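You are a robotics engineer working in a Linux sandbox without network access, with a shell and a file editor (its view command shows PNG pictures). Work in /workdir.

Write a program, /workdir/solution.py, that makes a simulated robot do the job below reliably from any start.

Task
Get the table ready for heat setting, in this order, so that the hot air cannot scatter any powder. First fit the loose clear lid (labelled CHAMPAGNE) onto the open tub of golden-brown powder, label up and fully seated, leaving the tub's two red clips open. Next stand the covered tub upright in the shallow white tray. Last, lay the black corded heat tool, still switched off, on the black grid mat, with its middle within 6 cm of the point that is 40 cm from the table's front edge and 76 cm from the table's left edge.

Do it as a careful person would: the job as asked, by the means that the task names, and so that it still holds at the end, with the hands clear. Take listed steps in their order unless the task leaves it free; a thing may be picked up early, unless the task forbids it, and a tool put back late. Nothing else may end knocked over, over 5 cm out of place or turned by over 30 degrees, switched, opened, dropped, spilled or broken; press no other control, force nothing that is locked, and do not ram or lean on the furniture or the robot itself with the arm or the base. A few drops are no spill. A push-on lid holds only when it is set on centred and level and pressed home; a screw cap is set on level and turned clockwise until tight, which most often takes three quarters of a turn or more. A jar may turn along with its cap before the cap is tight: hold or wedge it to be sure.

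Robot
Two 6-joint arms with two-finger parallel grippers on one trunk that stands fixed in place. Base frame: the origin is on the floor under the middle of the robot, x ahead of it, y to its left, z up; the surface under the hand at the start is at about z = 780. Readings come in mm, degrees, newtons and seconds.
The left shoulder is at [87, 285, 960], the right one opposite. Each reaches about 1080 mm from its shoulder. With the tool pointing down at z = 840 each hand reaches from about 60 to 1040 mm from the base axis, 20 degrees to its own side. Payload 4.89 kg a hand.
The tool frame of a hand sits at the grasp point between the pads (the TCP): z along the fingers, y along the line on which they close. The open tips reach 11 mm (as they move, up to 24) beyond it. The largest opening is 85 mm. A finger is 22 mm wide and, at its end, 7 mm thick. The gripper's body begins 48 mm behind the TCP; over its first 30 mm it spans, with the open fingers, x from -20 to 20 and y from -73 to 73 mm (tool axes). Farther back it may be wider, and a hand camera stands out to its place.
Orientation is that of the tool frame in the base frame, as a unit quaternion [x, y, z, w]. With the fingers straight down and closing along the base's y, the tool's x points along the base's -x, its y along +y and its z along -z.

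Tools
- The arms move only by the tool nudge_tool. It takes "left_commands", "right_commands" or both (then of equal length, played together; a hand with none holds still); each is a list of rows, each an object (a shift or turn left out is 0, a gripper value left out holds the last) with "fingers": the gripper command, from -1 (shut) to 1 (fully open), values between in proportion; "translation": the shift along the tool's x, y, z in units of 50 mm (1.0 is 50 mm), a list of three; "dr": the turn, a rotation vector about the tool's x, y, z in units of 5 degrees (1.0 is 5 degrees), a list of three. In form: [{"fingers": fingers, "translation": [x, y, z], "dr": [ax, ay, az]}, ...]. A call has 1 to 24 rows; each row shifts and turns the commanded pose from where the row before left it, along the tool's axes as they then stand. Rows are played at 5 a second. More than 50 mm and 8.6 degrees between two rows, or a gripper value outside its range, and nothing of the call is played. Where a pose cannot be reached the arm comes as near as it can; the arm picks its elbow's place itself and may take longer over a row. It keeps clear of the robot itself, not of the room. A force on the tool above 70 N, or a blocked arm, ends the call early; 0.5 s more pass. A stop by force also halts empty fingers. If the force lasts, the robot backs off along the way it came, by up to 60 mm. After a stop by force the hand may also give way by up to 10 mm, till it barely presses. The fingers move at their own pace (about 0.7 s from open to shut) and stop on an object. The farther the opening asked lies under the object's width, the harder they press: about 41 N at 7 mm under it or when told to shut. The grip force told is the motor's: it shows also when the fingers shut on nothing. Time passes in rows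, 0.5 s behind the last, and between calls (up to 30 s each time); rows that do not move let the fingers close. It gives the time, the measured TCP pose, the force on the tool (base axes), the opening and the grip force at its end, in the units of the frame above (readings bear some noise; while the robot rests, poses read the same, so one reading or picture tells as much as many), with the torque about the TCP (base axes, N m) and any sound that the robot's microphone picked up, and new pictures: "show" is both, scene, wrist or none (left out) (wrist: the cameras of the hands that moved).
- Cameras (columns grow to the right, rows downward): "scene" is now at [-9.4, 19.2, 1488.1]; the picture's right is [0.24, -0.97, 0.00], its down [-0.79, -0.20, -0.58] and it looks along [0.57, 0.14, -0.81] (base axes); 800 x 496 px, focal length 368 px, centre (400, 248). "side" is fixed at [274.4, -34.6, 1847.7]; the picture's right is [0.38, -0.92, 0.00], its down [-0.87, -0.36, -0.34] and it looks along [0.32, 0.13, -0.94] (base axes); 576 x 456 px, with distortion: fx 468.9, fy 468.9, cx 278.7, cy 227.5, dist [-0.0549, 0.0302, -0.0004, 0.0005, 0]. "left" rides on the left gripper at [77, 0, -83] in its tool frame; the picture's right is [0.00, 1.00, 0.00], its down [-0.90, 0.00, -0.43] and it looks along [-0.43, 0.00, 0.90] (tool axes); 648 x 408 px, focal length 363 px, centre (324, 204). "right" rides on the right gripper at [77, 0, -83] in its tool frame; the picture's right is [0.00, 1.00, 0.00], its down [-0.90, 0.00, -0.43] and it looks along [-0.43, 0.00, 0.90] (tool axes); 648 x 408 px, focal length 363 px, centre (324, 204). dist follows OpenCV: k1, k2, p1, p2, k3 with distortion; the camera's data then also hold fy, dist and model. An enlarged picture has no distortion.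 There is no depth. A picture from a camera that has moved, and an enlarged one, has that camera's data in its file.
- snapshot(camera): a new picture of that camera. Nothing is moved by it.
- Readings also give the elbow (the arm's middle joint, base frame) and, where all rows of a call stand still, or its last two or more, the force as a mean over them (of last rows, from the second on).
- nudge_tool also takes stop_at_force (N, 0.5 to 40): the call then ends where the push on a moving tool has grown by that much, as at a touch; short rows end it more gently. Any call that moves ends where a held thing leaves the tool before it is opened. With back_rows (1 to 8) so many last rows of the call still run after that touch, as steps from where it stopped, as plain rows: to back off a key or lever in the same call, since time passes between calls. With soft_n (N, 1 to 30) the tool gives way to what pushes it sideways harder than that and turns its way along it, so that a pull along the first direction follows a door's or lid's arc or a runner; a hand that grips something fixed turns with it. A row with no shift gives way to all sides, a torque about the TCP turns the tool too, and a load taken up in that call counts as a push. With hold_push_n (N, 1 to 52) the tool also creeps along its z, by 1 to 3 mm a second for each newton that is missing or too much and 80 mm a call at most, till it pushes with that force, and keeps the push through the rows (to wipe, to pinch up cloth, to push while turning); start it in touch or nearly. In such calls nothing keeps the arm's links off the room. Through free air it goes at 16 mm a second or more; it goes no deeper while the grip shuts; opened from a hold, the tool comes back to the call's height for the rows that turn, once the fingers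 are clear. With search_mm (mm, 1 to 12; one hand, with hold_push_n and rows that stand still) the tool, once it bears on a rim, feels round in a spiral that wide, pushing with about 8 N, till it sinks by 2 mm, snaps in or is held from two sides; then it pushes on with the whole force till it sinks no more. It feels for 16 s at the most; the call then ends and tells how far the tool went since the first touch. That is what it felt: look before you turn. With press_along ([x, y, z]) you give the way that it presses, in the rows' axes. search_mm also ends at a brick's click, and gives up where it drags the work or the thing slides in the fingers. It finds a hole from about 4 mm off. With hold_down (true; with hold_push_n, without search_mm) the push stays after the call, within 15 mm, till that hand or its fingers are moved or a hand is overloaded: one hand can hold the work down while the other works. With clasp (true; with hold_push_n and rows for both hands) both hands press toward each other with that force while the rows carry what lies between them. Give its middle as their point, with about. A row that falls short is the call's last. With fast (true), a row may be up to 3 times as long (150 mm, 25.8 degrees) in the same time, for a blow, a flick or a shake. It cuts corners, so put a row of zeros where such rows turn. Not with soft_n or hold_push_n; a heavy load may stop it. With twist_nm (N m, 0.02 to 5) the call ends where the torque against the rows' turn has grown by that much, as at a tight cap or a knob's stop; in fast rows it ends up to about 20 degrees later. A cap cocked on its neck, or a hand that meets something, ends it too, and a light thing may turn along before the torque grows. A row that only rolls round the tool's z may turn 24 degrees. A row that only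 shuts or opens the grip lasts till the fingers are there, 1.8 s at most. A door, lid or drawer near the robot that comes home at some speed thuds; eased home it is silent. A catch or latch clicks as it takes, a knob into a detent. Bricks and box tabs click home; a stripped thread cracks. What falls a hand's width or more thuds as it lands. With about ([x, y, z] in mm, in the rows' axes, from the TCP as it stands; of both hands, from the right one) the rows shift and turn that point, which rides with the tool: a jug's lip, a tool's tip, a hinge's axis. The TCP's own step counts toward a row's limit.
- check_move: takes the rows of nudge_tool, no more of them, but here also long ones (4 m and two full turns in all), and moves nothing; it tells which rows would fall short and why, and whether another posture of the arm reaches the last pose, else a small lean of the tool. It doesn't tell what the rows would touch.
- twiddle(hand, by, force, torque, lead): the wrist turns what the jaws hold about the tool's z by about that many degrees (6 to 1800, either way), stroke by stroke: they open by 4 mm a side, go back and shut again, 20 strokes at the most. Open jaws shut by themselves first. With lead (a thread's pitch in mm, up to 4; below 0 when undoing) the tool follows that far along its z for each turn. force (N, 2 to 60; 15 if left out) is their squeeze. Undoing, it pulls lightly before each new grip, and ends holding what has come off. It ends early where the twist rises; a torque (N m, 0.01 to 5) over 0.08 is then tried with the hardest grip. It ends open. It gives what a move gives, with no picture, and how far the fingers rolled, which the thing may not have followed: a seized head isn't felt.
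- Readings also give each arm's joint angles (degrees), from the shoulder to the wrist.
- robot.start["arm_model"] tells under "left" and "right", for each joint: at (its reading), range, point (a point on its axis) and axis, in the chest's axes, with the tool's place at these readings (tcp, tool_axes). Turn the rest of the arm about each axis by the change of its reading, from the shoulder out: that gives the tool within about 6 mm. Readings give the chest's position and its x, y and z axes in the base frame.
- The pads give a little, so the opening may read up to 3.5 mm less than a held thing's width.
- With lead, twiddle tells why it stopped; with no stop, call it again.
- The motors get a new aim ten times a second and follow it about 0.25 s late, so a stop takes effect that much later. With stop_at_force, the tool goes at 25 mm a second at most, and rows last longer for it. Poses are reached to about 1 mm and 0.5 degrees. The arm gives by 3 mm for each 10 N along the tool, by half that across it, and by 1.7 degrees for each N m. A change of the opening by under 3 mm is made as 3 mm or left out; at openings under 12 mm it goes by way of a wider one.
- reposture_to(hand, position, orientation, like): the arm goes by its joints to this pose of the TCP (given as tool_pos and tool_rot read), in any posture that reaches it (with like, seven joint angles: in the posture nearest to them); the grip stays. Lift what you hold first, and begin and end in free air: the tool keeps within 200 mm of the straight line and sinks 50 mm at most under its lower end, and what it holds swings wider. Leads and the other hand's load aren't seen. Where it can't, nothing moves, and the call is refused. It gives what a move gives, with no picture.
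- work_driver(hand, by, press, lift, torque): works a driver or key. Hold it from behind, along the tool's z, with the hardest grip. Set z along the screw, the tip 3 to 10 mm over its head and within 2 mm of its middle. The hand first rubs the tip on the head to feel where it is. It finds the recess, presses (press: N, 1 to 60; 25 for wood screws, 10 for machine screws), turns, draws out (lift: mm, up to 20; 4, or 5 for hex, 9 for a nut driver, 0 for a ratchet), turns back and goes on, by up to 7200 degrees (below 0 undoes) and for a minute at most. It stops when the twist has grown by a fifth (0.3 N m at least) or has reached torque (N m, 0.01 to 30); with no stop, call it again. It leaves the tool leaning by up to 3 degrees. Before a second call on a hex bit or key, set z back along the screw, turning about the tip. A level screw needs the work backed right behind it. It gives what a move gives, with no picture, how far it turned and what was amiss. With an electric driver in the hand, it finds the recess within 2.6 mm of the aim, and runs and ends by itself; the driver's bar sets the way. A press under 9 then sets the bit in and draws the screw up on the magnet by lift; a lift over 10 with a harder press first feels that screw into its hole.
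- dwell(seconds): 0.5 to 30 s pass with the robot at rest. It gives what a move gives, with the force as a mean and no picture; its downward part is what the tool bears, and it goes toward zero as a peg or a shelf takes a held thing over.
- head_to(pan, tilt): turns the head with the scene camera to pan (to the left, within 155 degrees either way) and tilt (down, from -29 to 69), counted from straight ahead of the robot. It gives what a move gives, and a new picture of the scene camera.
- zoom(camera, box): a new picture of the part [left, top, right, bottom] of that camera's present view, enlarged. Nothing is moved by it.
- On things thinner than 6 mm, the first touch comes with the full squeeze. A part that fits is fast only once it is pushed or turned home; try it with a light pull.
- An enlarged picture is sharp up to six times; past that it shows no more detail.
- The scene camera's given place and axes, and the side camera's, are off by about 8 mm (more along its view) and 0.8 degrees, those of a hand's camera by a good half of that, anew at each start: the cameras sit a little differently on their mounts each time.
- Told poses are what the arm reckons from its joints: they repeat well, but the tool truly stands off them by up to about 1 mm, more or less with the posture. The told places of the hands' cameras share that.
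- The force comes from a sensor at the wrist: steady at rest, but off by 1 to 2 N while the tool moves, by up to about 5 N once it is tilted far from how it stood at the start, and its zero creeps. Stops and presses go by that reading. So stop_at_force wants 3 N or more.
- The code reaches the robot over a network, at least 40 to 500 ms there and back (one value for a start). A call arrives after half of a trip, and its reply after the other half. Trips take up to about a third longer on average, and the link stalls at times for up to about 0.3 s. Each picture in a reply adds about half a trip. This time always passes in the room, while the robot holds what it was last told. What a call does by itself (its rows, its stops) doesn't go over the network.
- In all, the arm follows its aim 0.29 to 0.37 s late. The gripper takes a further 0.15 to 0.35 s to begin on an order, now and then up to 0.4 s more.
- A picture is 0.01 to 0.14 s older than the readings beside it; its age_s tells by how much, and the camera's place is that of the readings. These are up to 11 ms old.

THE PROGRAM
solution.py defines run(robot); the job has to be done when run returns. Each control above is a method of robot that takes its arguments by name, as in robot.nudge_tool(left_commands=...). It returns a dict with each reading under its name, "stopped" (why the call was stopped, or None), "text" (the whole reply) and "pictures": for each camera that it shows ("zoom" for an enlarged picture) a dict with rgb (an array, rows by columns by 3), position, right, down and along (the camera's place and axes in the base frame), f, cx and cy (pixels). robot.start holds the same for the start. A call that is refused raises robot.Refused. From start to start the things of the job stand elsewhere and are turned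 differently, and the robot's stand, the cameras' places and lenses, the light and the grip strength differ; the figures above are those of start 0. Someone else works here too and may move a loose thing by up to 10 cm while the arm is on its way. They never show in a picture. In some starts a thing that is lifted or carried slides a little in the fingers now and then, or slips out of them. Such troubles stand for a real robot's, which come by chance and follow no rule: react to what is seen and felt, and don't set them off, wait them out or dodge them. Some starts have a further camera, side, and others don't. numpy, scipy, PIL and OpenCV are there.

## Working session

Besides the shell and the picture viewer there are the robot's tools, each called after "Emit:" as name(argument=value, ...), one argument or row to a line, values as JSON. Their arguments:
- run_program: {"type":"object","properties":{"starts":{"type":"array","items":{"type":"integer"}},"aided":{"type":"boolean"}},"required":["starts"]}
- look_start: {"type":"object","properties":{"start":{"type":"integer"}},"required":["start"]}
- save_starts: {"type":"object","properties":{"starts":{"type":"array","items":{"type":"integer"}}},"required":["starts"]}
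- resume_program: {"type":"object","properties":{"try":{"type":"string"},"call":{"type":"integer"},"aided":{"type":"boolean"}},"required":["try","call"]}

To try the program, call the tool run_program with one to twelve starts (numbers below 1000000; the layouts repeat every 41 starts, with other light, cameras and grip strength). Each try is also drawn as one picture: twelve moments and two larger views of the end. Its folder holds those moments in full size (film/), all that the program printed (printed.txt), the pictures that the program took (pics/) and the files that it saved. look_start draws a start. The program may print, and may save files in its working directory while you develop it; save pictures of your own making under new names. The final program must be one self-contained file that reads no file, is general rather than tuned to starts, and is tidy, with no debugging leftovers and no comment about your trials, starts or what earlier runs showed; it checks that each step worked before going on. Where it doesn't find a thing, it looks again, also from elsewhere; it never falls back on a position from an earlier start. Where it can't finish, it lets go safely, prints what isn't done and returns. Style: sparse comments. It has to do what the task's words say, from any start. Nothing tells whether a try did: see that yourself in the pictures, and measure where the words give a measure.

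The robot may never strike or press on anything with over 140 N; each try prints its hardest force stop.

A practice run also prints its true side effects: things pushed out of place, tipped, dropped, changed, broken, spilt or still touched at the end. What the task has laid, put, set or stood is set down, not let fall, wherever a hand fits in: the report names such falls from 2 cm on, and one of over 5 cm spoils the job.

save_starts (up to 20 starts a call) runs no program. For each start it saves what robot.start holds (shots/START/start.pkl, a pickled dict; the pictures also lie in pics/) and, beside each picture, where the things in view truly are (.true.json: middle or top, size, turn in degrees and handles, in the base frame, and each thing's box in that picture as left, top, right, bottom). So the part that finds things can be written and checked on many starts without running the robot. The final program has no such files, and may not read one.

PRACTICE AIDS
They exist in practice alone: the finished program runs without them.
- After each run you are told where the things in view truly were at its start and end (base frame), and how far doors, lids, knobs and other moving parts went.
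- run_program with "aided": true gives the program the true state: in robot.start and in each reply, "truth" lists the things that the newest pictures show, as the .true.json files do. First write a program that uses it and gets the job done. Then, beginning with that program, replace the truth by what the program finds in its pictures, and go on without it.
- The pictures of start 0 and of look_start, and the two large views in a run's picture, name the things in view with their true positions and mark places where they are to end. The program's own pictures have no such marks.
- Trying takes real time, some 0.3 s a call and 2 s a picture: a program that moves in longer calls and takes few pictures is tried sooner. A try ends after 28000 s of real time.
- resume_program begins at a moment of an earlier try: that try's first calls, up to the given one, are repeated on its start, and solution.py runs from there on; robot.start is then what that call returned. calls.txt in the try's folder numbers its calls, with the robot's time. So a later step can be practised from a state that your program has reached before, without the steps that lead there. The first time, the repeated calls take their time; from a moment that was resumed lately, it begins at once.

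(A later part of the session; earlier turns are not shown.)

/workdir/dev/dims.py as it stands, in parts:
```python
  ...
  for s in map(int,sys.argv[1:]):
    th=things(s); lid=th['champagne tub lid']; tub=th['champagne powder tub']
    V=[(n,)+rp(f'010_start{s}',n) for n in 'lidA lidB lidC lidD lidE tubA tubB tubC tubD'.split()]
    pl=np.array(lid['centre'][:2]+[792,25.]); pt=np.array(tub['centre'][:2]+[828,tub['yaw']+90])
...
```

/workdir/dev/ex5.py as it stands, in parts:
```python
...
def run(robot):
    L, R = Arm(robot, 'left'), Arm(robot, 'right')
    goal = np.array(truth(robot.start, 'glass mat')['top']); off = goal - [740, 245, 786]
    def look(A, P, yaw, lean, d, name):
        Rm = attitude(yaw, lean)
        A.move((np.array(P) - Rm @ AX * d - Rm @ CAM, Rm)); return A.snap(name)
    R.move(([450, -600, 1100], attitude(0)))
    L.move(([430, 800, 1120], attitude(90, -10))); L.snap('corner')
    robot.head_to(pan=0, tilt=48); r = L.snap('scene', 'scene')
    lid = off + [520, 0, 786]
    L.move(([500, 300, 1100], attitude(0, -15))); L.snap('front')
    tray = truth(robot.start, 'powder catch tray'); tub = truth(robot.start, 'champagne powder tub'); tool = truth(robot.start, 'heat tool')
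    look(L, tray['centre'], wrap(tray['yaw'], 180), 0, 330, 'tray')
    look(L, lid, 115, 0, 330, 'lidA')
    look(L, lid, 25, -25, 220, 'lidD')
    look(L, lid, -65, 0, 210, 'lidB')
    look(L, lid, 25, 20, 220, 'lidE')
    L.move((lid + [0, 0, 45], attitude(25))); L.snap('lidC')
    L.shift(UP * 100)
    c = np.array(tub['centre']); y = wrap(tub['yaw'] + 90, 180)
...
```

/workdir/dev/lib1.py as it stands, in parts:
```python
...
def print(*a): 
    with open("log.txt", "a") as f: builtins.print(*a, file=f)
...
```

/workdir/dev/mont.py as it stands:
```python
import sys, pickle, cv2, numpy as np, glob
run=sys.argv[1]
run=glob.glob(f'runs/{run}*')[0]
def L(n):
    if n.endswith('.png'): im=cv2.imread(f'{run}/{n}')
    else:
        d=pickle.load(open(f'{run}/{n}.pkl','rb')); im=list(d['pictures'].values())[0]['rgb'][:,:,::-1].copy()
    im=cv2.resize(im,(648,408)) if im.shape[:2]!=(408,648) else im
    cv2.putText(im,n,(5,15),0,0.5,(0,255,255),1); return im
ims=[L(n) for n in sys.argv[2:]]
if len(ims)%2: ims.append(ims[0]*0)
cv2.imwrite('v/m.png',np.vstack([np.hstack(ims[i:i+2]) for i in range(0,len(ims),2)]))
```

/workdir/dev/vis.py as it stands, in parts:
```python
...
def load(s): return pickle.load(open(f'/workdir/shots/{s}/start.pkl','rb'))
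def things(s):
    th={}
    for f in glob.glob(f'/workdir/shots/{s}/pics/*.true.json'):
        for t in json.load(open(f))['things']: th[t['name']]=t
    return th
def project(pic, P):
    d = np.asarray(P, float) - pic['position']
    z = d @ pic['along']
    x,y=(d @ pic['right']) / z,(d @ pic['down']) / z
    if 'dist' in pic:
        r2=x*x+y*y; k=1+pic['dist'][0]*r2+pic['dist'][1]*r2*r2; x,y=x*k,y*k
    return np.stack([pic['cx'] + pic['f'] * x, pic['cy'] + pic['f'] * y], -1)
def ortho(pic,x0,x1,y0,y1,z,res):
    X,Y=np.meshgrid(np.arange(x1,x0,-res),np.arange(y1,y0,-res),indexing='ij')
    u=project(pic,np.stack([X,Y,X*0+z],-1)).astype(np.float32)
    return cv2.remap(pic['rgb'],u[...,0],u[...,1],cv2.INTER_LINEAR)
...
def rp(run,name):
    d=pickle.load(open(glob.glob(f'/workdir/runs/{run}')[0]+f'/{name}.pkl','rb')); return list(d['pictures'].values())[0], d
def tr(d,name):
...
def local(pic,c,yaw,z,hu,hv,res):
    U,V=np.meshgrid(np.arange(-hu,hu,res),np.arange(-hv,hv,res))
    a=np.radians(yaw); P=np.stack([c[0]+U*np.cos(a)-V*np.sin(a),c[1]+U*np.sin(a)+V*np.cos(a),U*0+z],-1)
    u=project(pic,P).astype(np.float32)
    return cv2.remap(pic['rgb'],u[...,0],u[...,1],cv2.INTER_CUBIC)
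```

View /workdir/v/m.png

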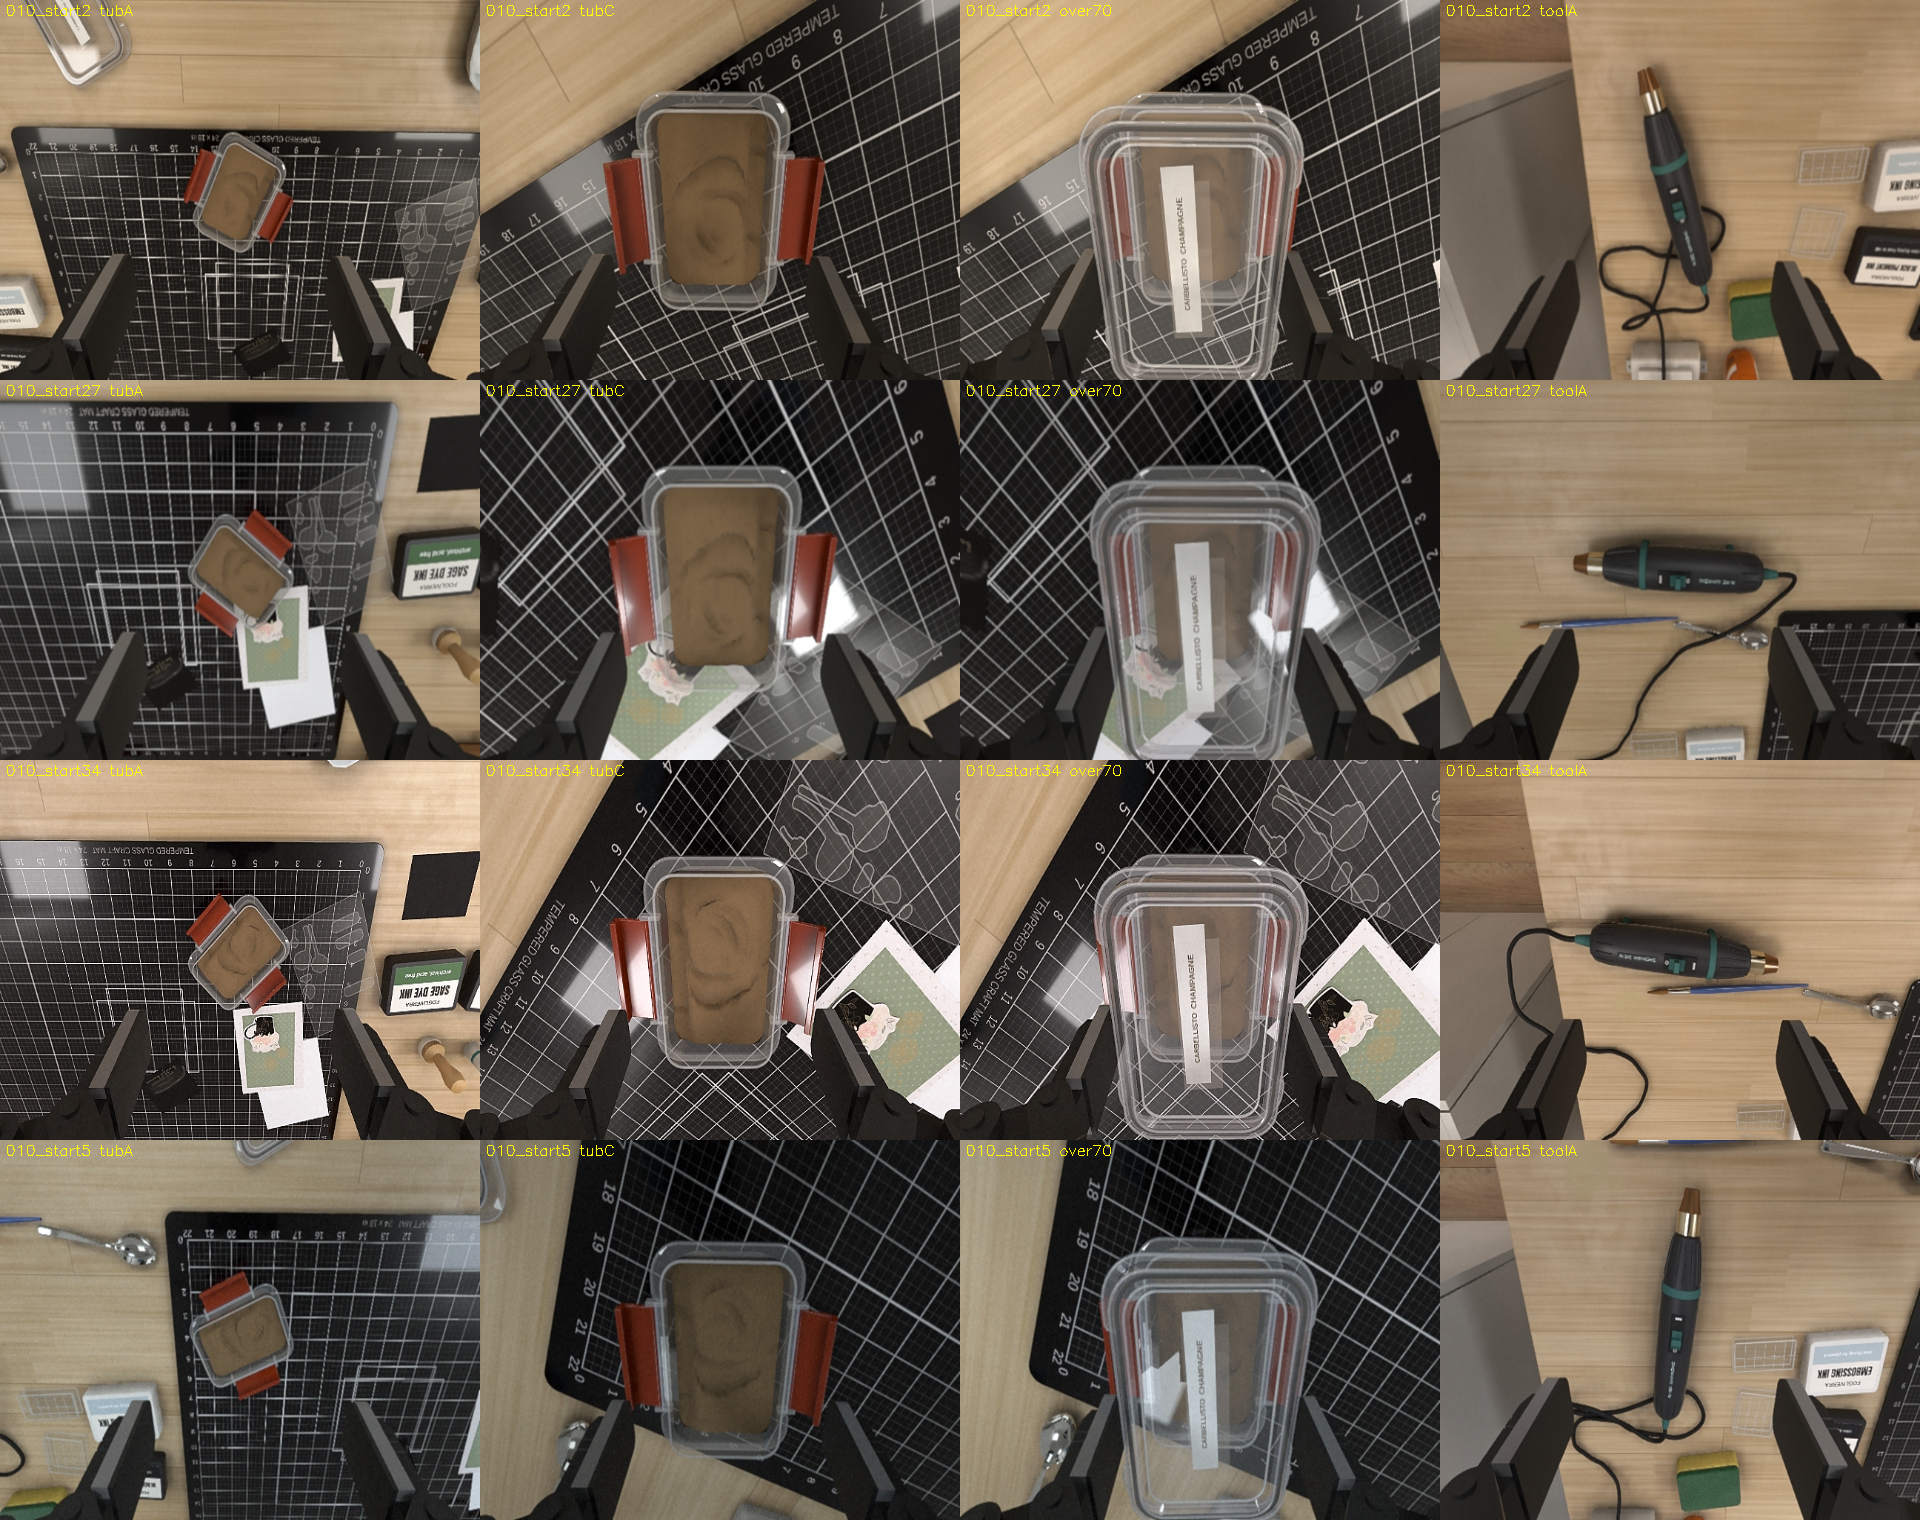

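```bash
cd /workdir; cat > dev/colors.py <<'E'
import sys; sys.path.insert(0,'dev')
from vis import *
np.set_printoptions(precision=2,suppress=True,linewidth=200)
def feat(rgb):
    q=np.log(rgb.astype(np.float32)+12); return np.stack([q[...,1],q[...,0]-q[...,1],q[...,1]-q[...,2]],-1)
def patch(pic,c,yaw,z,u,v):
    U,V=np.meshgrid(np.linspace(*u,15),np.linspace(*v,15)); a=np.radians(yaw)
    P=np.stack([c[0]+U*np.cos(a)-V*np.sin(a),c[1]+U*np.sin(a)+V*np.cos(a),U*0+z],-1)
    p=project(pic,P).astype(np.float32); return np.median(feat(cv2.remap(pic['rgb'],p[...,0],p[...,1],1)).reshape(-1,3),0)
for s in (2,5,27,34):
    th=things(s); tub=th['champagne powder tub']; tool=th['heat tool']; tray=th['powder catch tray']; lid=th['champagne tub lid']
    for n in ('scene','tubA'):
        pic,d=rp(f'010_start{s}',n); c,y=tub['centre'],tub['yaw']+90
        print(s,n,'powder',patch(pic,c,y,812,(-25,25),(-15,15)),'clip',patch(pic,c,y,820,(-18,18),(49,55)),patch(pic,c,y,820,(-18,18),(-55,-49)))
    for n in ('scene','toolA'):
        pic,d=rp(f'010_start{s}',n); c,y=tool['centre'],tool['yaw']
        print(s,n,'body',patch(pic,c,y,815,(20,80),(-8,8)),'ring',patch(pic,c,y,825,(-42,-38),(-8,8)),'nozzle',patch(pic,c,y,812,(-118,-108),(-4,4)),'wood',patch(pic,c,y,780,(-60,60),(45,60)))
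    for n in ('scene','tray'):
        pic,d=rp(f'010_start{s}',n); c,y=tray['centre'],tray['yaw']
        print(s,n,'tray',patch(pic,c,y,783,(-50,50),(-30,30)),'wall',patch(pic,c,y,795,(-50,50),(58,64)),'wood',patch(pic,c,y,780,(-60,60),(90,100)))
W=[]
for s in range(41):
    st=load(s); g=things(s)['glass mat']['top']; W.append(patch(st['pictures']['scene'],(g[0]-340,g[1]-230),0,780,(-30,30),(-60,60)))
W=np.array(W); print(np.percentile(W,[0,10,50,90,100],axis=0))
E
python3 dev/colors.py; python3 dev/mont.py 010_start34 over140 over100 held toolB lidA lidC
```

```text
2 scene powder [4.73 0.2  0.29] clip [3.33 0.29 0.09] [4.74 0.3  0.11]
2 tubA powder [4.64 0.23 0.33] clip [4.04 0.75 0.32] [3.83 0.88 0.51]
2 scene body [4.26 0.   0.04] ring [5.04 0.09 0.19] nozzle [5.12 0.15 0.25] wood [5.   0.14 0.24]
2 toolA body [4.13 0.05 0.03] ring [4.29 0.02 0.04] nozzle [4.28 0.39 0.48] wood [5.01 0.18 0.26]
2 scene tray [ 5.41 -0.01  0.04] wall [ 5.3  -0.01  0.03] wood [5.18 0.   0.05]
2 tray tray [5.38 0.   0.04] wall [ 5.12 -0.01  0.04] wood [5.18 0.14 0.23]
5 scene powder [4.55 0.16 0.22] clip [3.74 0.82 0.37] [4.03 0.62 0.16]
5 tubA powder [4.58 0.14 0.25] clip [3.97 0.8  0.43] [3.95 0.74 0.34]
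5 scene body [ 4.09 -0.08 -0.04] ring [ 4.16 -0.2  -0.04] nozzle [4.32 0.24 0.27] wood [4.88 0.11 0.18]
5 toolA body [ 4.09  0.   -0.05] ring [ 4.56 -0.29  0.  ] nozzle [4.36 0.32 0.37] wood [5.03 0.13 0.2 ]
5 scene tray [ 5.22 -0.05 -0.04] wall [ 4.99 -0.02 -0.01] wood [4.98 0.1  0.16]
5 tray tray [ 5.25 -0.07 -0.03] wall [ 4.98 -0.08 -0.04] wood [4.9  0.08 0.19]
27 scene powder [4.73 0.2  0.27] clip [4.45 0.39 0.08] [4.62 0.38 0.08]
27 tubA powder [4.64 0.19 0.29] clip [4.11 0.73 0.29] [4.01 0.8  0.38]
27 scene body [ 4.29  0.   -0.01] ring [4.36 0.07 0.07] nozzle [5.18 0.13 0.19] wood [5.05 0.13 0.22]
27 toolA body [4.14 0.02 0.  ] ring [ 4.38 -0.26  0.03] nozzle [4.43 0.3  0.38] wood [4.96 0.15 0.24]
27 scene tray [ 5.42 -0.02  0.01] wall [ 5.08 -0.02  0.01] wood [5.19 0.04 0.07]
27 tray tray [ 5.32 -0.03  0.  ] wall [ 5.04 -0.04 -0.01] wood [5.04 0.11 0.19]
34 scene powder [4.75 0.21 0.26] clip [4.45 0.46 0.11] [4.23 0.75 0.29]
34 tubA powder [4.72 0.23 0.29] clip [4.08 0.68 0.23] [3.99 0.84 0.38]
34 scene body [ 4.3   0.01 -0.01] ring [ 4.42 -0.1   0.  ] nozzle [4.65 0.24 0.29] wood [4.63 0.04 0.08]
34 toolA body [4.2  0.03 0.  ] ring [ 4.75 -0.35  0.05] nozzle [4.25 0.38 0.46] wood [4.88 0.16 0.21]
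34 scene tray [ 5.44 -0.    0.  ] wall [ 5.19 -0.02 -0.01] wood [5.17 0.03 0.02]
34 tray tray [ 5.49  0.   -0.  ] wall [ 5.29 -0.01  0.  ] wood [5.29 0.13 0.16]
[[4.81 0.05 0.15]
 [4.95 0.1  0.18]
 [5.04 0.13 0.23]
 [5.15 0.17 0.27]
 [5.53 0.19 0.29]]
```

View /workdir/v/m.png

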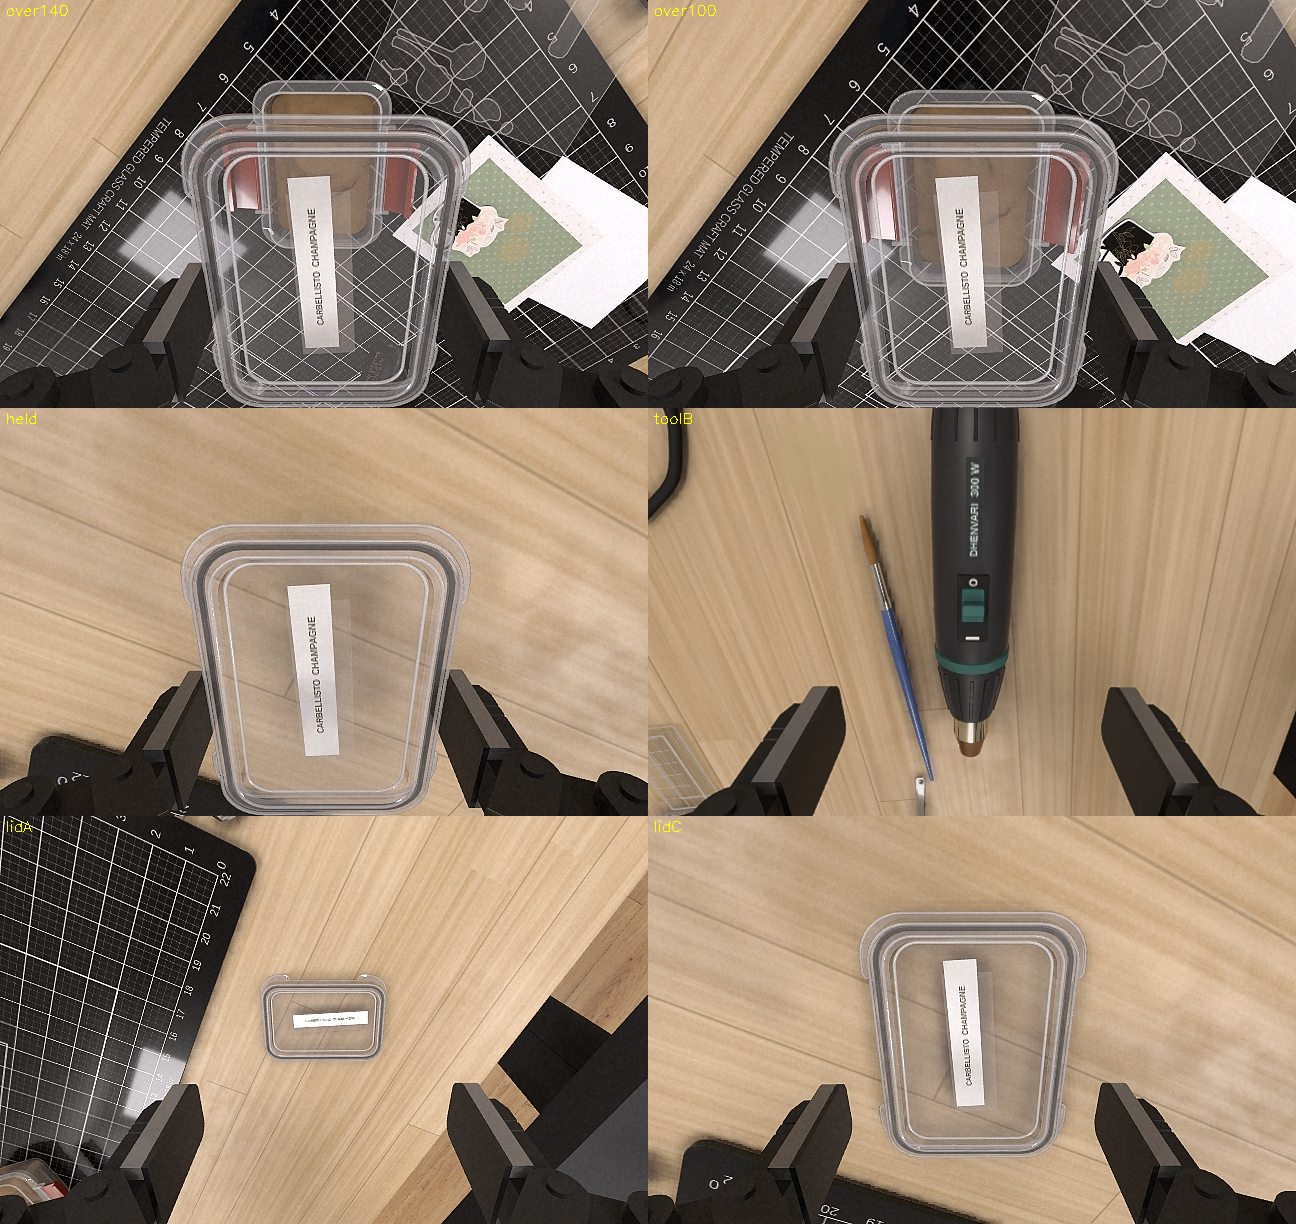

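```bash
cd /workdir; ls runs/009_start3 runs/009_start24 runs/009_start3/pics; cat > dev/t1.py <<'E'
import sys; sys.path.insert(0,'dev')
from vis import *
rows=[]
for s in (5,34):
    th=things(s); tool=th['heat tool']; tray=th['powder catch tray']
    pic,d=rp(f'010_start{s}','toolA')
    im=local(pic,tool['centre'],tool['yaw'],812,150,50,0.333)
    pic,d=rp(f'010_start{s}','tray')
    im2=local(pic,tray['centre'],tray['yaw'],801,150,90,0.333)
    for k in range(-140,141,20):
        for i in (im,im2):
            x=int((k+150)/0.333); cv2.line(i,(x,0),(x,12),(255,0,0),1); cv2.putText(i,str(k),(x-10,25),0,0.35,(0,0,255),1)
    rows.append(np.vstack([im,im2]))
cv2.imwrite('v/m.png',np.hstack(rows)[...,::-1])
E
python3 dev/t1.py
```

```text
runs/009_start24:
a.pkl
b.pkl
c.pkl
c2.pkl
calls.txt
d.pkl
film
film.png
i0.pkl
i1.pkl
log.txt
pics
printed.txt
solution.py

runs/009_start3:
a.pkl
b.pkl
c.pkl
c2.pkl
calls.txt
d.pkl
film
film.png
i0.pkl
i1.pkl
log.txt
pics
printed.txt
solution.py

runs/009_start3/pics:
000_left.json
000_left.png
000_right.json
000_right.png
000_scene.json
000_scene.png
000_side.json
000_side.png
003_right.json
003_right.png
013_side.json
013_side.png
017_side.json
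017_side.png
025_side.json
025_side.png
036_side.json
036_side.png
045_side.json
045_side.png
048_right.json
048_right.png
```

View /workdir/v/m.png

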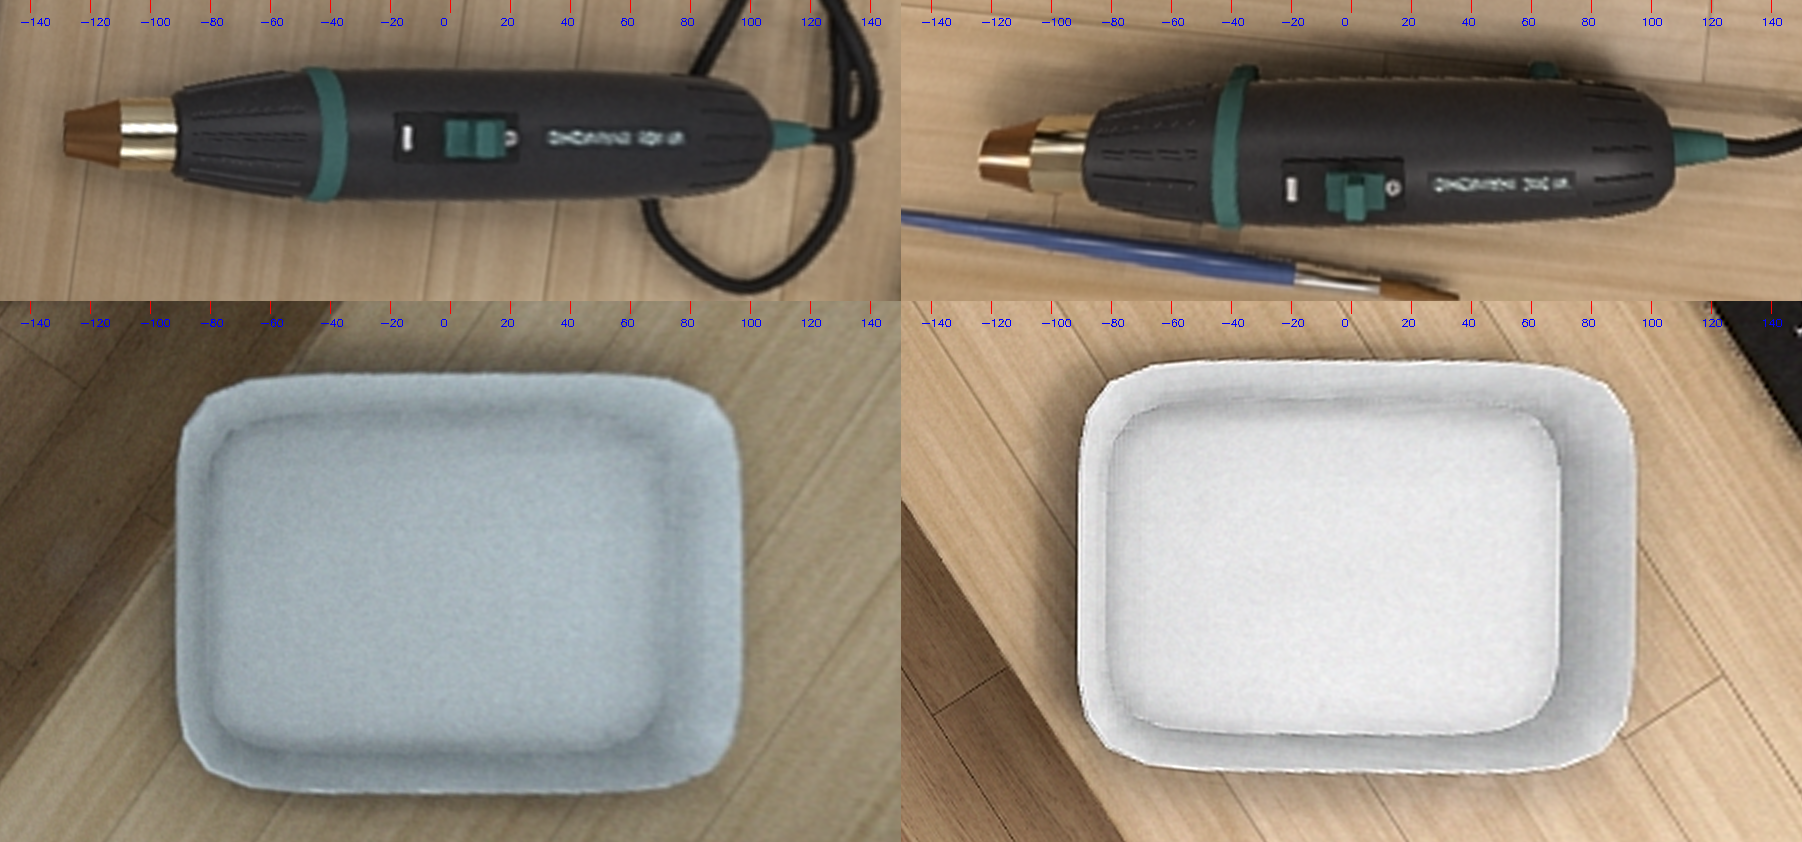

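```bash
cd /workdir; mkdir -p src; cat > src/a_see.py <<'E'
"""Lid onto the powder tub, tub into the tray, heat tool onto the mat. Units: mm, degrees, N."""
from collections import namedtuple

import cv2
import numpy as np
from scipy.ndimage import map_coordinates
from scipy.optimize import minimize
from scipy.spatial.transform import Rotation

TABLE_Z = 780.0
MAT_Z = 786.0
UP = np.array([0.0, 0.0, 1.0])

# yaw is the direction of a thing's long axis (of the heat tool: towards its cord).
Sighting = namedtuple('Sighting', 'at yaw score')


class Trouble(Exception):
    """A step cannot be finished."""


def wrap(angle, period=360):
    return (angle + period / 2) % period - period / 2


def rot_z(angle):
    return Rotation.from_euler('z', angle, degrees=True).as_matrix()


def heading(vector):
    return np.degrees(np.arctan2(vector[1], vector[0]))


def apart(a, b):
    return np.hypot(a[0] - b[0], a[1] - b[1])


def at_height(point, z):
    return np.array([point[0], point[1], z], float)


def ramp(x, low, high):
    return np.clip((x - low) / (high - low), 0, 1)


# ---------------------------------------------------------------- finding things by their colours

# A cue: in the plane at height z, a colour map is higher in one box than in another (or than 0),
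# by about `scale`. Boxes are (u, v, length, width) in the thing's own frame. A cue that glare or
# the background can spoil has a floor above 0.
Cue = namedtuple('Cue', 'colour z box against scale floor', defaults=(0.0,))
Model = namedtuple('Model', 'name z radius period least cues')


def on_four_sides(colour, z, inner, outer, scale, floor=0.0):
    """Cues between two frames, each given as (half length, half width, thickness)."""
    def sides(a, b, t):
        return [(s * a, 0, t, 1.5 * b) for s in (1, -1)] + [(0, s * b, 1.5 * a, t) for s in (1, -1)]
    return [Cue(colour, z, box, against, scale, floor) for box, against in zip(sides(*inner), sides(*outer))]


TUB = Model('tub', 820, 80, 180, 0.45, [
    *[Cue('red', 822, (0, s * 52, 52, 14), (0, s * 14, 80, 24), 0.6) for s in (1, -1)],
    *[Cue('brown', 812, (s * 22, 0, 40, 52), None, 0.8, 0.05) for s in (1, -1)]])
LID = Model('lid', 790, 85, 180, 0.4, [
    *on_four_sides('grey', 790, (52, 35, 9), (66, 49, 10), 0.4, 0.02),
    *on_four_sides('light', 790, (65, 48, 10), (52, 35, 6), 0.2, 0.1),
    Cue('white', 790, (0, 0, 64, 24), None, 0.4)])
TRAY = Model('tray', 795, 140, 180, 0.55, [
    *on_four_sides('white', 801, (84, 60, 20), (104, 80, 20), 0.8),
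    Cue('white', 785, (0, 0, 150, 110), None, 0.8)])
HEAT_TOOL = Model('heat tool', 810, 150, 360, 0.4, [
    Cue('dark', 810, (58, 0, 84, 34), None, 0.8),
    Cue('dark', 810, (-66, 0, 36, 28), None, 0.8),
    Cue('teal', 822, (-41, 0, 14, 36), (50, 0, 60, 30), 0.3),
    Cue('teal', 810, (113, 0, 20, 14), (50, 0, 60, 30), 0.3, 0.02),
    Cue('brown', 810, (-108, 0, 34, 18), (50, 0, 60, 30), 0.6, 0.05),
    *[Cue('dark', 810, (30, s * 13, 130, 16), (30, s * 32, 130, 16), 0.8, 0.25) for s in (1, -1)]])


def camera_matrix(picture):
    """The 3 x 4 matrix from the base frame to pixels."""
    axes = np.array([picture['right'], picture['down'], picture['along']], float)
    lens = np.array([[picture['f'], 0, picture['cx'] - 0.5], [0, picture['f'], picture['cy'] - 0.5], [0, 0, 1]])
    return lens @ np.c_[axes, -axes @ np.asarray(picture['position'], float)]


def project(matrix, points):
    q = np.asarray(points, float) @ matrix[:, :3].T + matrix[:, 3]
    return q[..., :2] / np.maximum(q[..., 2:], 1e-6)


def colour_maps(picture):
    r, g, b = np.log(cv2.GaussianBlur(picture['rgb'].astype(np.float32), (0, 0), 0.7) + 12).transpose(2, 0, 1)
    grey = 1 - ramp(r - b, 0.08, 0.32)
    return {'light': g, 'grey': grey, 'red': ramp(r - g, 0.24, 0.48), 'teal': ramp(g - r, 0.08, 0.26),
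            'brown': (1 - grey) * ramp(g, 3.6, 4.1), 'white': grey * ramp(g, 4.5, 4.9),
            'dark': ramp(r - b, 0.4, 0.2) * ramp(g, 4.95, 4.55)}


def top_view(image, matrix, z, centre, yaw, half, step):
    """The plane at height z seen from above: columns run along yaw, rows across it."""
    turn = rot_z(yaw)[:2, :2] * step
    plane = np.array([[*turn[0], 0], [*turn[1], 0], [0, 0, z], [0, 0, 1]])
    plane[:2, 2] = np.asarray(centre[:2]) - turn @ [half, half]
    return cv2.warpPerspective(image, matrix @ plane, (2 * half + 1,) * 2,
                               flags=cv2.INTER_LINEAR | cv2.WARP_INVERSE_MAP)


def best_at_yaw(model, maps, matrix, centre, radius, yaw, step, rise, shun):
    reach, margin = int(radius / step), int(model.radius / step)
    views = {key: top_view(maps[key[0]], matrix, key[1] + rise, centre, yaw, reach + margin, step)
             for key in {cue[:2] for cue in model.cues}}

    def mean(cue, box):
        u, v, length, width = np.array(box) / step
        column, row = margin + int(round(u)), margin + int(round(v))
        blurred = cv2.blur(views[cue[:2]], (int(length / 2) * 2 + 1, int(width / 2) * 2 + 1))
        return blurred[row:row + 2 * reach + 1, column:column + 2 * reach + 1]

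    score = 1.0
    for cue in model.cues:
        excess = mean(cue, cue.box) - (mean(cue, cue.against) if cue.against else 0)
        score = score * (cue.floor + (1 - cue.floor) * np.tanh(np.maximum(excess, 0) / cue.scale))
    turn = rot_z(yaw)[:2, :2] * step
    for place in shun:
        column, row = np.linalg.solve(turn, place[:2] - centre[:2]) + reach
        cv2.circle(score, (int(column), int(row)), int(45 / step), 0, -1)
    row, column = np.unravel_index(np.argmax(score), score.shape)
    place = centre[:2] + turn @ [column - reach, row - reach]
    return Sighting(at_height(place, model.z + rise), yaw, float(score[row, column]) ** (1 / len(model.cues)))


def detect(model, picture, centre, radius, rise=0.0, shun=()):
    """The best match within about `radius` of `centre`, away from the places in `shun`."""
    maps, matrix = colour_maps(picture), camera_matrix(picture)
    best = max((best_at_yaw(model, maps, matrix, np.asarray(centre, float), radius, yaw, 3.0, rise, shun)
                for yaw in np.arange(0, model.period, 7.5)), key=lambda s: s.score)
    return max((best_at_yaw(model, maps, matrix, best.at, 10, best.yaw + turn, 1.0, rise, ())
                for turn in np.arange(-9, 9.1, 1.0)), key=lambda s: s.score)
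E
cat > dev/t2.py <<'E'
import sys,time; sys.path[:0]=['dev','src']
from vis import load,things,rp
from a_see import *
N={'tub':('champagne powder tub',TUB,90),'lid':('champagne tub lid',LID,90),'tray':('powder catch tray',TRAY,0),'tool':('heat tool',HEAT_TOOL,0)}
def test(tag,pic,t,key,centre,radius):
    name,M,dy=N[key]; t0=time.time(); s=detect(M,pic,centre,radius); t1=time.time()-t0
    s2=detect(M,pic,centre,radius,shun=[s.at])
    print(tag,key,'err %.0f %.0f yaw %.0f score %.2f'%(*(s.at[:2]-t['centre'][:2]),wrap(s.yaw-t['yaw']-dy,M.period),s.score),'| second %.2f'%s2.score,np.round(s2.at[:2]-t['centre'][:2]),np.round(s2.at[:2]),'%.1fs'%t1)
if __name__=='__main__':
  for s in (2,5,27,34):
    th=things(s)
    for key,views in (('tub',['scene','tubA','tubD','tubC','over140','over100']),('lid',['scene','lidA','lidB','lidD','front']),('tray',['scene','tray']),('tool',['scene','toolA'])):
        if len(sys.argv)>1 and key not in sys.argv[1:]: continue
        t=th[N[key][0]]
        for n in views:
            pic,d=rp(f'010_start{s}',n)
            test(f'{s} {n}',pic,t,key,*(((750,100),750) if n=='scene' else (np.add(t['centre'][:2],7),250)))
E
python3 dev/t2.py
```

```text
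2 scene tub err 7 5 yaw 2 score 0.89 | second 0.81 [ 421. -125.] [1150.   54.] 0.2s
2 tubA tub err 1 -1 yaw 0 score 0.89 | second 0.66 [-28.  12.] [701. 191.] 0.1s
2 tubD tub err -2 -2 yaw 2 score 0.89 | second 0.63 [346. -89.] [1075.   90.] 0.1s
2 tubC tub err -2 -2 yaw 2 score 0.89 | second 0.65 [-32.  11.] [697. 190.] 0.1s
2 over140 tub err -1 -3 yaw 1 score 0.60 | second 0.38 [ 32. -17.] [761. 162.] 0.1s
2 over100 tub err 1 -5 yaw -2 score 0.45 | second 0.27 [-28.  10.] [701. 189.] 0.1s
2 scene lid err 3 6 yaw -2 score 0.70 | second 0.60 [269. 608.] [839. 608.] 0.4s
2 lidA lid err -1 4 yaw 0 score 0.80 | second 0.45 [-255.   88.] [315.  88.] 0.1s
2 lidB lid err -3 -0 yaw -2 score 0.80 | second 0.40 [142.  27.] [712.  27.] 0.1s
2 lidD lid err 4 -2 yaw -0 score 0.85 | second 0.38 [122. -53.] [692. -53.] 0.1s
2 front lid err -0 4 yaw -0 score 0.59 | second 0.51 [93. 87.] [663.  87.] 0.1s
2 scene tray err 12 8 yaw 0 score 0.81 | second 0.58 [403. -94.] [944. 402.] 0.3s
2 tray tray err 1 -2 yaw -1 score 0.83 | second 0.41 [-24. -23.] [517. 473.] 0.1s
2 scene tool err 115 73 yaw -156 score 0.71 | second 0.59 [47. 26.] [ 957. -453.] 0.9s
2 toolA tool err 10 -0 yaw -1 score 0.83 | second 0.78 [119.  52.] [1029. -427.] 0.3s
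5 scene tub err -10 -1 yaw -0 score 0.85 | second 0.75 [332.  64.] [1116.   99.] 0.2s
5 tubA tub err 6 5 yaw -2 score 0.89 | second 0.58 [-8. 35.] [776.  70.] 0.1s
5 tubD tub err 5 -1 yaw -4 score 0.87 | second 0.51 [-6. 29.] [778.  64.] 0.1s
5 tubC tub err 4 0 yaw -2 score 0.89 | second 0.58 [ 18. -33.] [802.   2.] 0.1s
5 over140 tub err 5 3 yaw -0 score 0.36 | second 0.20 [ 20. -29.] [804.   6.] 0.1s
5 over100 tub err 7 2 yaw -3 score 0.24 | second 0.11 [ 21. -31.] [805.   4.] 0.1s
5 scene lid err 238 584 yaw 70 score 0.80 | second 0.77 [-6. -3.] [564.  47.] 0.4s
5 lidA lid err -4 1 yaw -0 score 0.81 | second 0.52 [124. -42.] [694.   8.] 0.1s
5 lidB lid err 5 1 yaw -4 score 0.82 | second 0.40 [143. -49.] [713.   1.] 0.1s
5 lidD lid err 4 5 yaw -0 score 0.88 | second 0.42 [  5. 159.] [575. 209.] 0.1s
5 front lid err 3 9 yaw -4 score 0.63 | second 0.45 [146. -87.] [716. -37.] 0.1s
5 scene tray err -6 -9 yaw 0 score 0.75 | second 0.66 [436.  54.] [910. 435.] 0.3s
5 tray tray err 5 2 yaw 0 score 0.77 | second 0.29 [ 65. -26.] [539. 355.] 0.1s
5 scene tool err 151 13 yaw -158 score 0.65 | second 0.60 [-541.  793.] [302. 439.] 1.1s
5 toolA tool err -0 -4 yaw -2 score 0.84 | second 0.57 [135.  -5.] [ 978. -359.] 0.3s
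27 scene tub err -9 5 yaw -2 score 0.84 | second 0.80 [ 302. -278.] [1123.    8.] 0.3s
27 tubA tub err 2 -0 yaw 0 score 0.89 | second 0.64 [22. 25.] [843. 311.] 0.1s
27 tubD tub err -3 -1 yaw 2 score 0.82 | second 0.47 [207. 153.] [1028.  439.] 0.1s
27 tubC tub err -5 -0 yaw 2 score 0.84 | second 0.46 [13. 27.] [834. 313.] 0.1s
27 over140 tub err -5 -4 yaw 6 score 0.40 | second 0.28 [11. 24.] [832. 310.] 0.1s
27 over100 tub err -5 -2 yaw 3 score 0.34 | second 0.15 [ 9. 29.] [830. 315.] 0.1s
27 scene lid err -8 9 yaw 0 score 0.73 | second 0.61 [248. 599.] [818. 549.] 0.4s
27 lidA lid err -1 -2 yaw 0 score 0.83 | second 0.44 [-237.   54.] [333.   4.] 0.1s
27 lidB lid err 1 2 yaw -2 score 0.85 | second 0.46 [ -72. -142.] [ 498. -192.] 0.1s
27 lidD lid err 1 1 yaw -0 score 0.88 | second 0.45 [  50. -146.] [ 620. -196.] 0.1s
27 front lid err 0 5 yaw -4 score 0.50 | second 0.43 [ 83. 145.] [653.  95.] 0.1s
27 scene tray err -4 6 yaw 0 score 0.80 | second 0.57 [484. 368.] [975. 808.] 0.3s
27 tray tray err 2 1 yaw 0 score 0.81 | second 0.41 [-20.  23.] [471. 463.] 0.1s
27 scene tool err -12 12 yaw -2 score 0.79 | second 0.58 [-7. 80.] [ 600. -221.] 1.2s
27 toolA tool err 0 -2 yaw -1 score 0.87 | second 0.67 [ 3. 64.] [ 610. -237.] 0.3s
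34 scene tub err 3 -1 yaw -1 score 0.88 | second 0.78 [ 371. -289.] [1046.   44.] 0.2s
34 tubA tub err 1 -0 yaw -1 score 0.89 | second 0.57 [-20.  24.] [655. 357.] 0.1s
34 tubD tub err -1 -1 yaw -4 score 0.86 | second 0.46 [ 290. -208.] [965. 125.] 0.1s
34 tubC tub err -4 -4 yaw -2 score 0.69 | second 0.45 [-24.  21.] [651. 354.] 0.1s
34 over140 tub err 0 1 yaw -6 score 0.40 | second 0.21 [ 23. -26.] [698. 307.] 0.1s
34 over100 tub err 5 5 yaw -5 score 0.24 | second 0.15 [-19.  21.] [656. 354.] 0.1s
34 scene lid err -2 -3 yaw -0 score 0.73 | second 0.67 [  79. -417.] [ 549. -417.] 0.4s
34 lidA lid err -0 -1 yaw 0 score 0.88 | second 0.52 [-241.   60.] [229.  60.] 0.1s
34 lidB lid err 1 1 yaw -2 score 0.83 | second 0.47 [140. -40.] [610. -40.] 0.1s
34 lidD lid err -0 1 yaw -0 score 0.88 | second 0.45 [121. -49.] [591. -49.] 0.1s
34 front lid err 6 7 yaw 2 score 0.74 | second 0.48 [137. 248.] [607. 248.] 0.1s
34 scene tray err 4 -0 yaw 4 score 0.73 | second 0.72 [-311.  170.] [ 96. 605.] 0.3s
34 tray tray err 2 1 yaw 0 score 0.81 | second 0.31 [ 8. 39.] [415. 474.] 0.1s
34 scene tool err -263 839 yaw 139 score 0.56 | second 0.50 [-9. -9.] [ 520. -437.] 1.1s
34 toolA tool err 3 -2 yaw -0 score 0.87 | second 0.61 [ -6. -68.] [ 523. -496.] 0.3s
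```

```bash
cd /workdir; cat > dev/t3.py <<'E'
import sys; sys.path.insert(0,'dev')
from vis import *
rows=[]
for s in (2,5):
    pic,d=rp(f'010_start{s}','scene')
    rows.append(ortho(pic,280,1280,-700,1100,800,1.5))
cv2.imwrite('v/m.png',np.vstack(rows)[...,::-1])
E
python3 dev/t3.py
```

```text
(no output)
```

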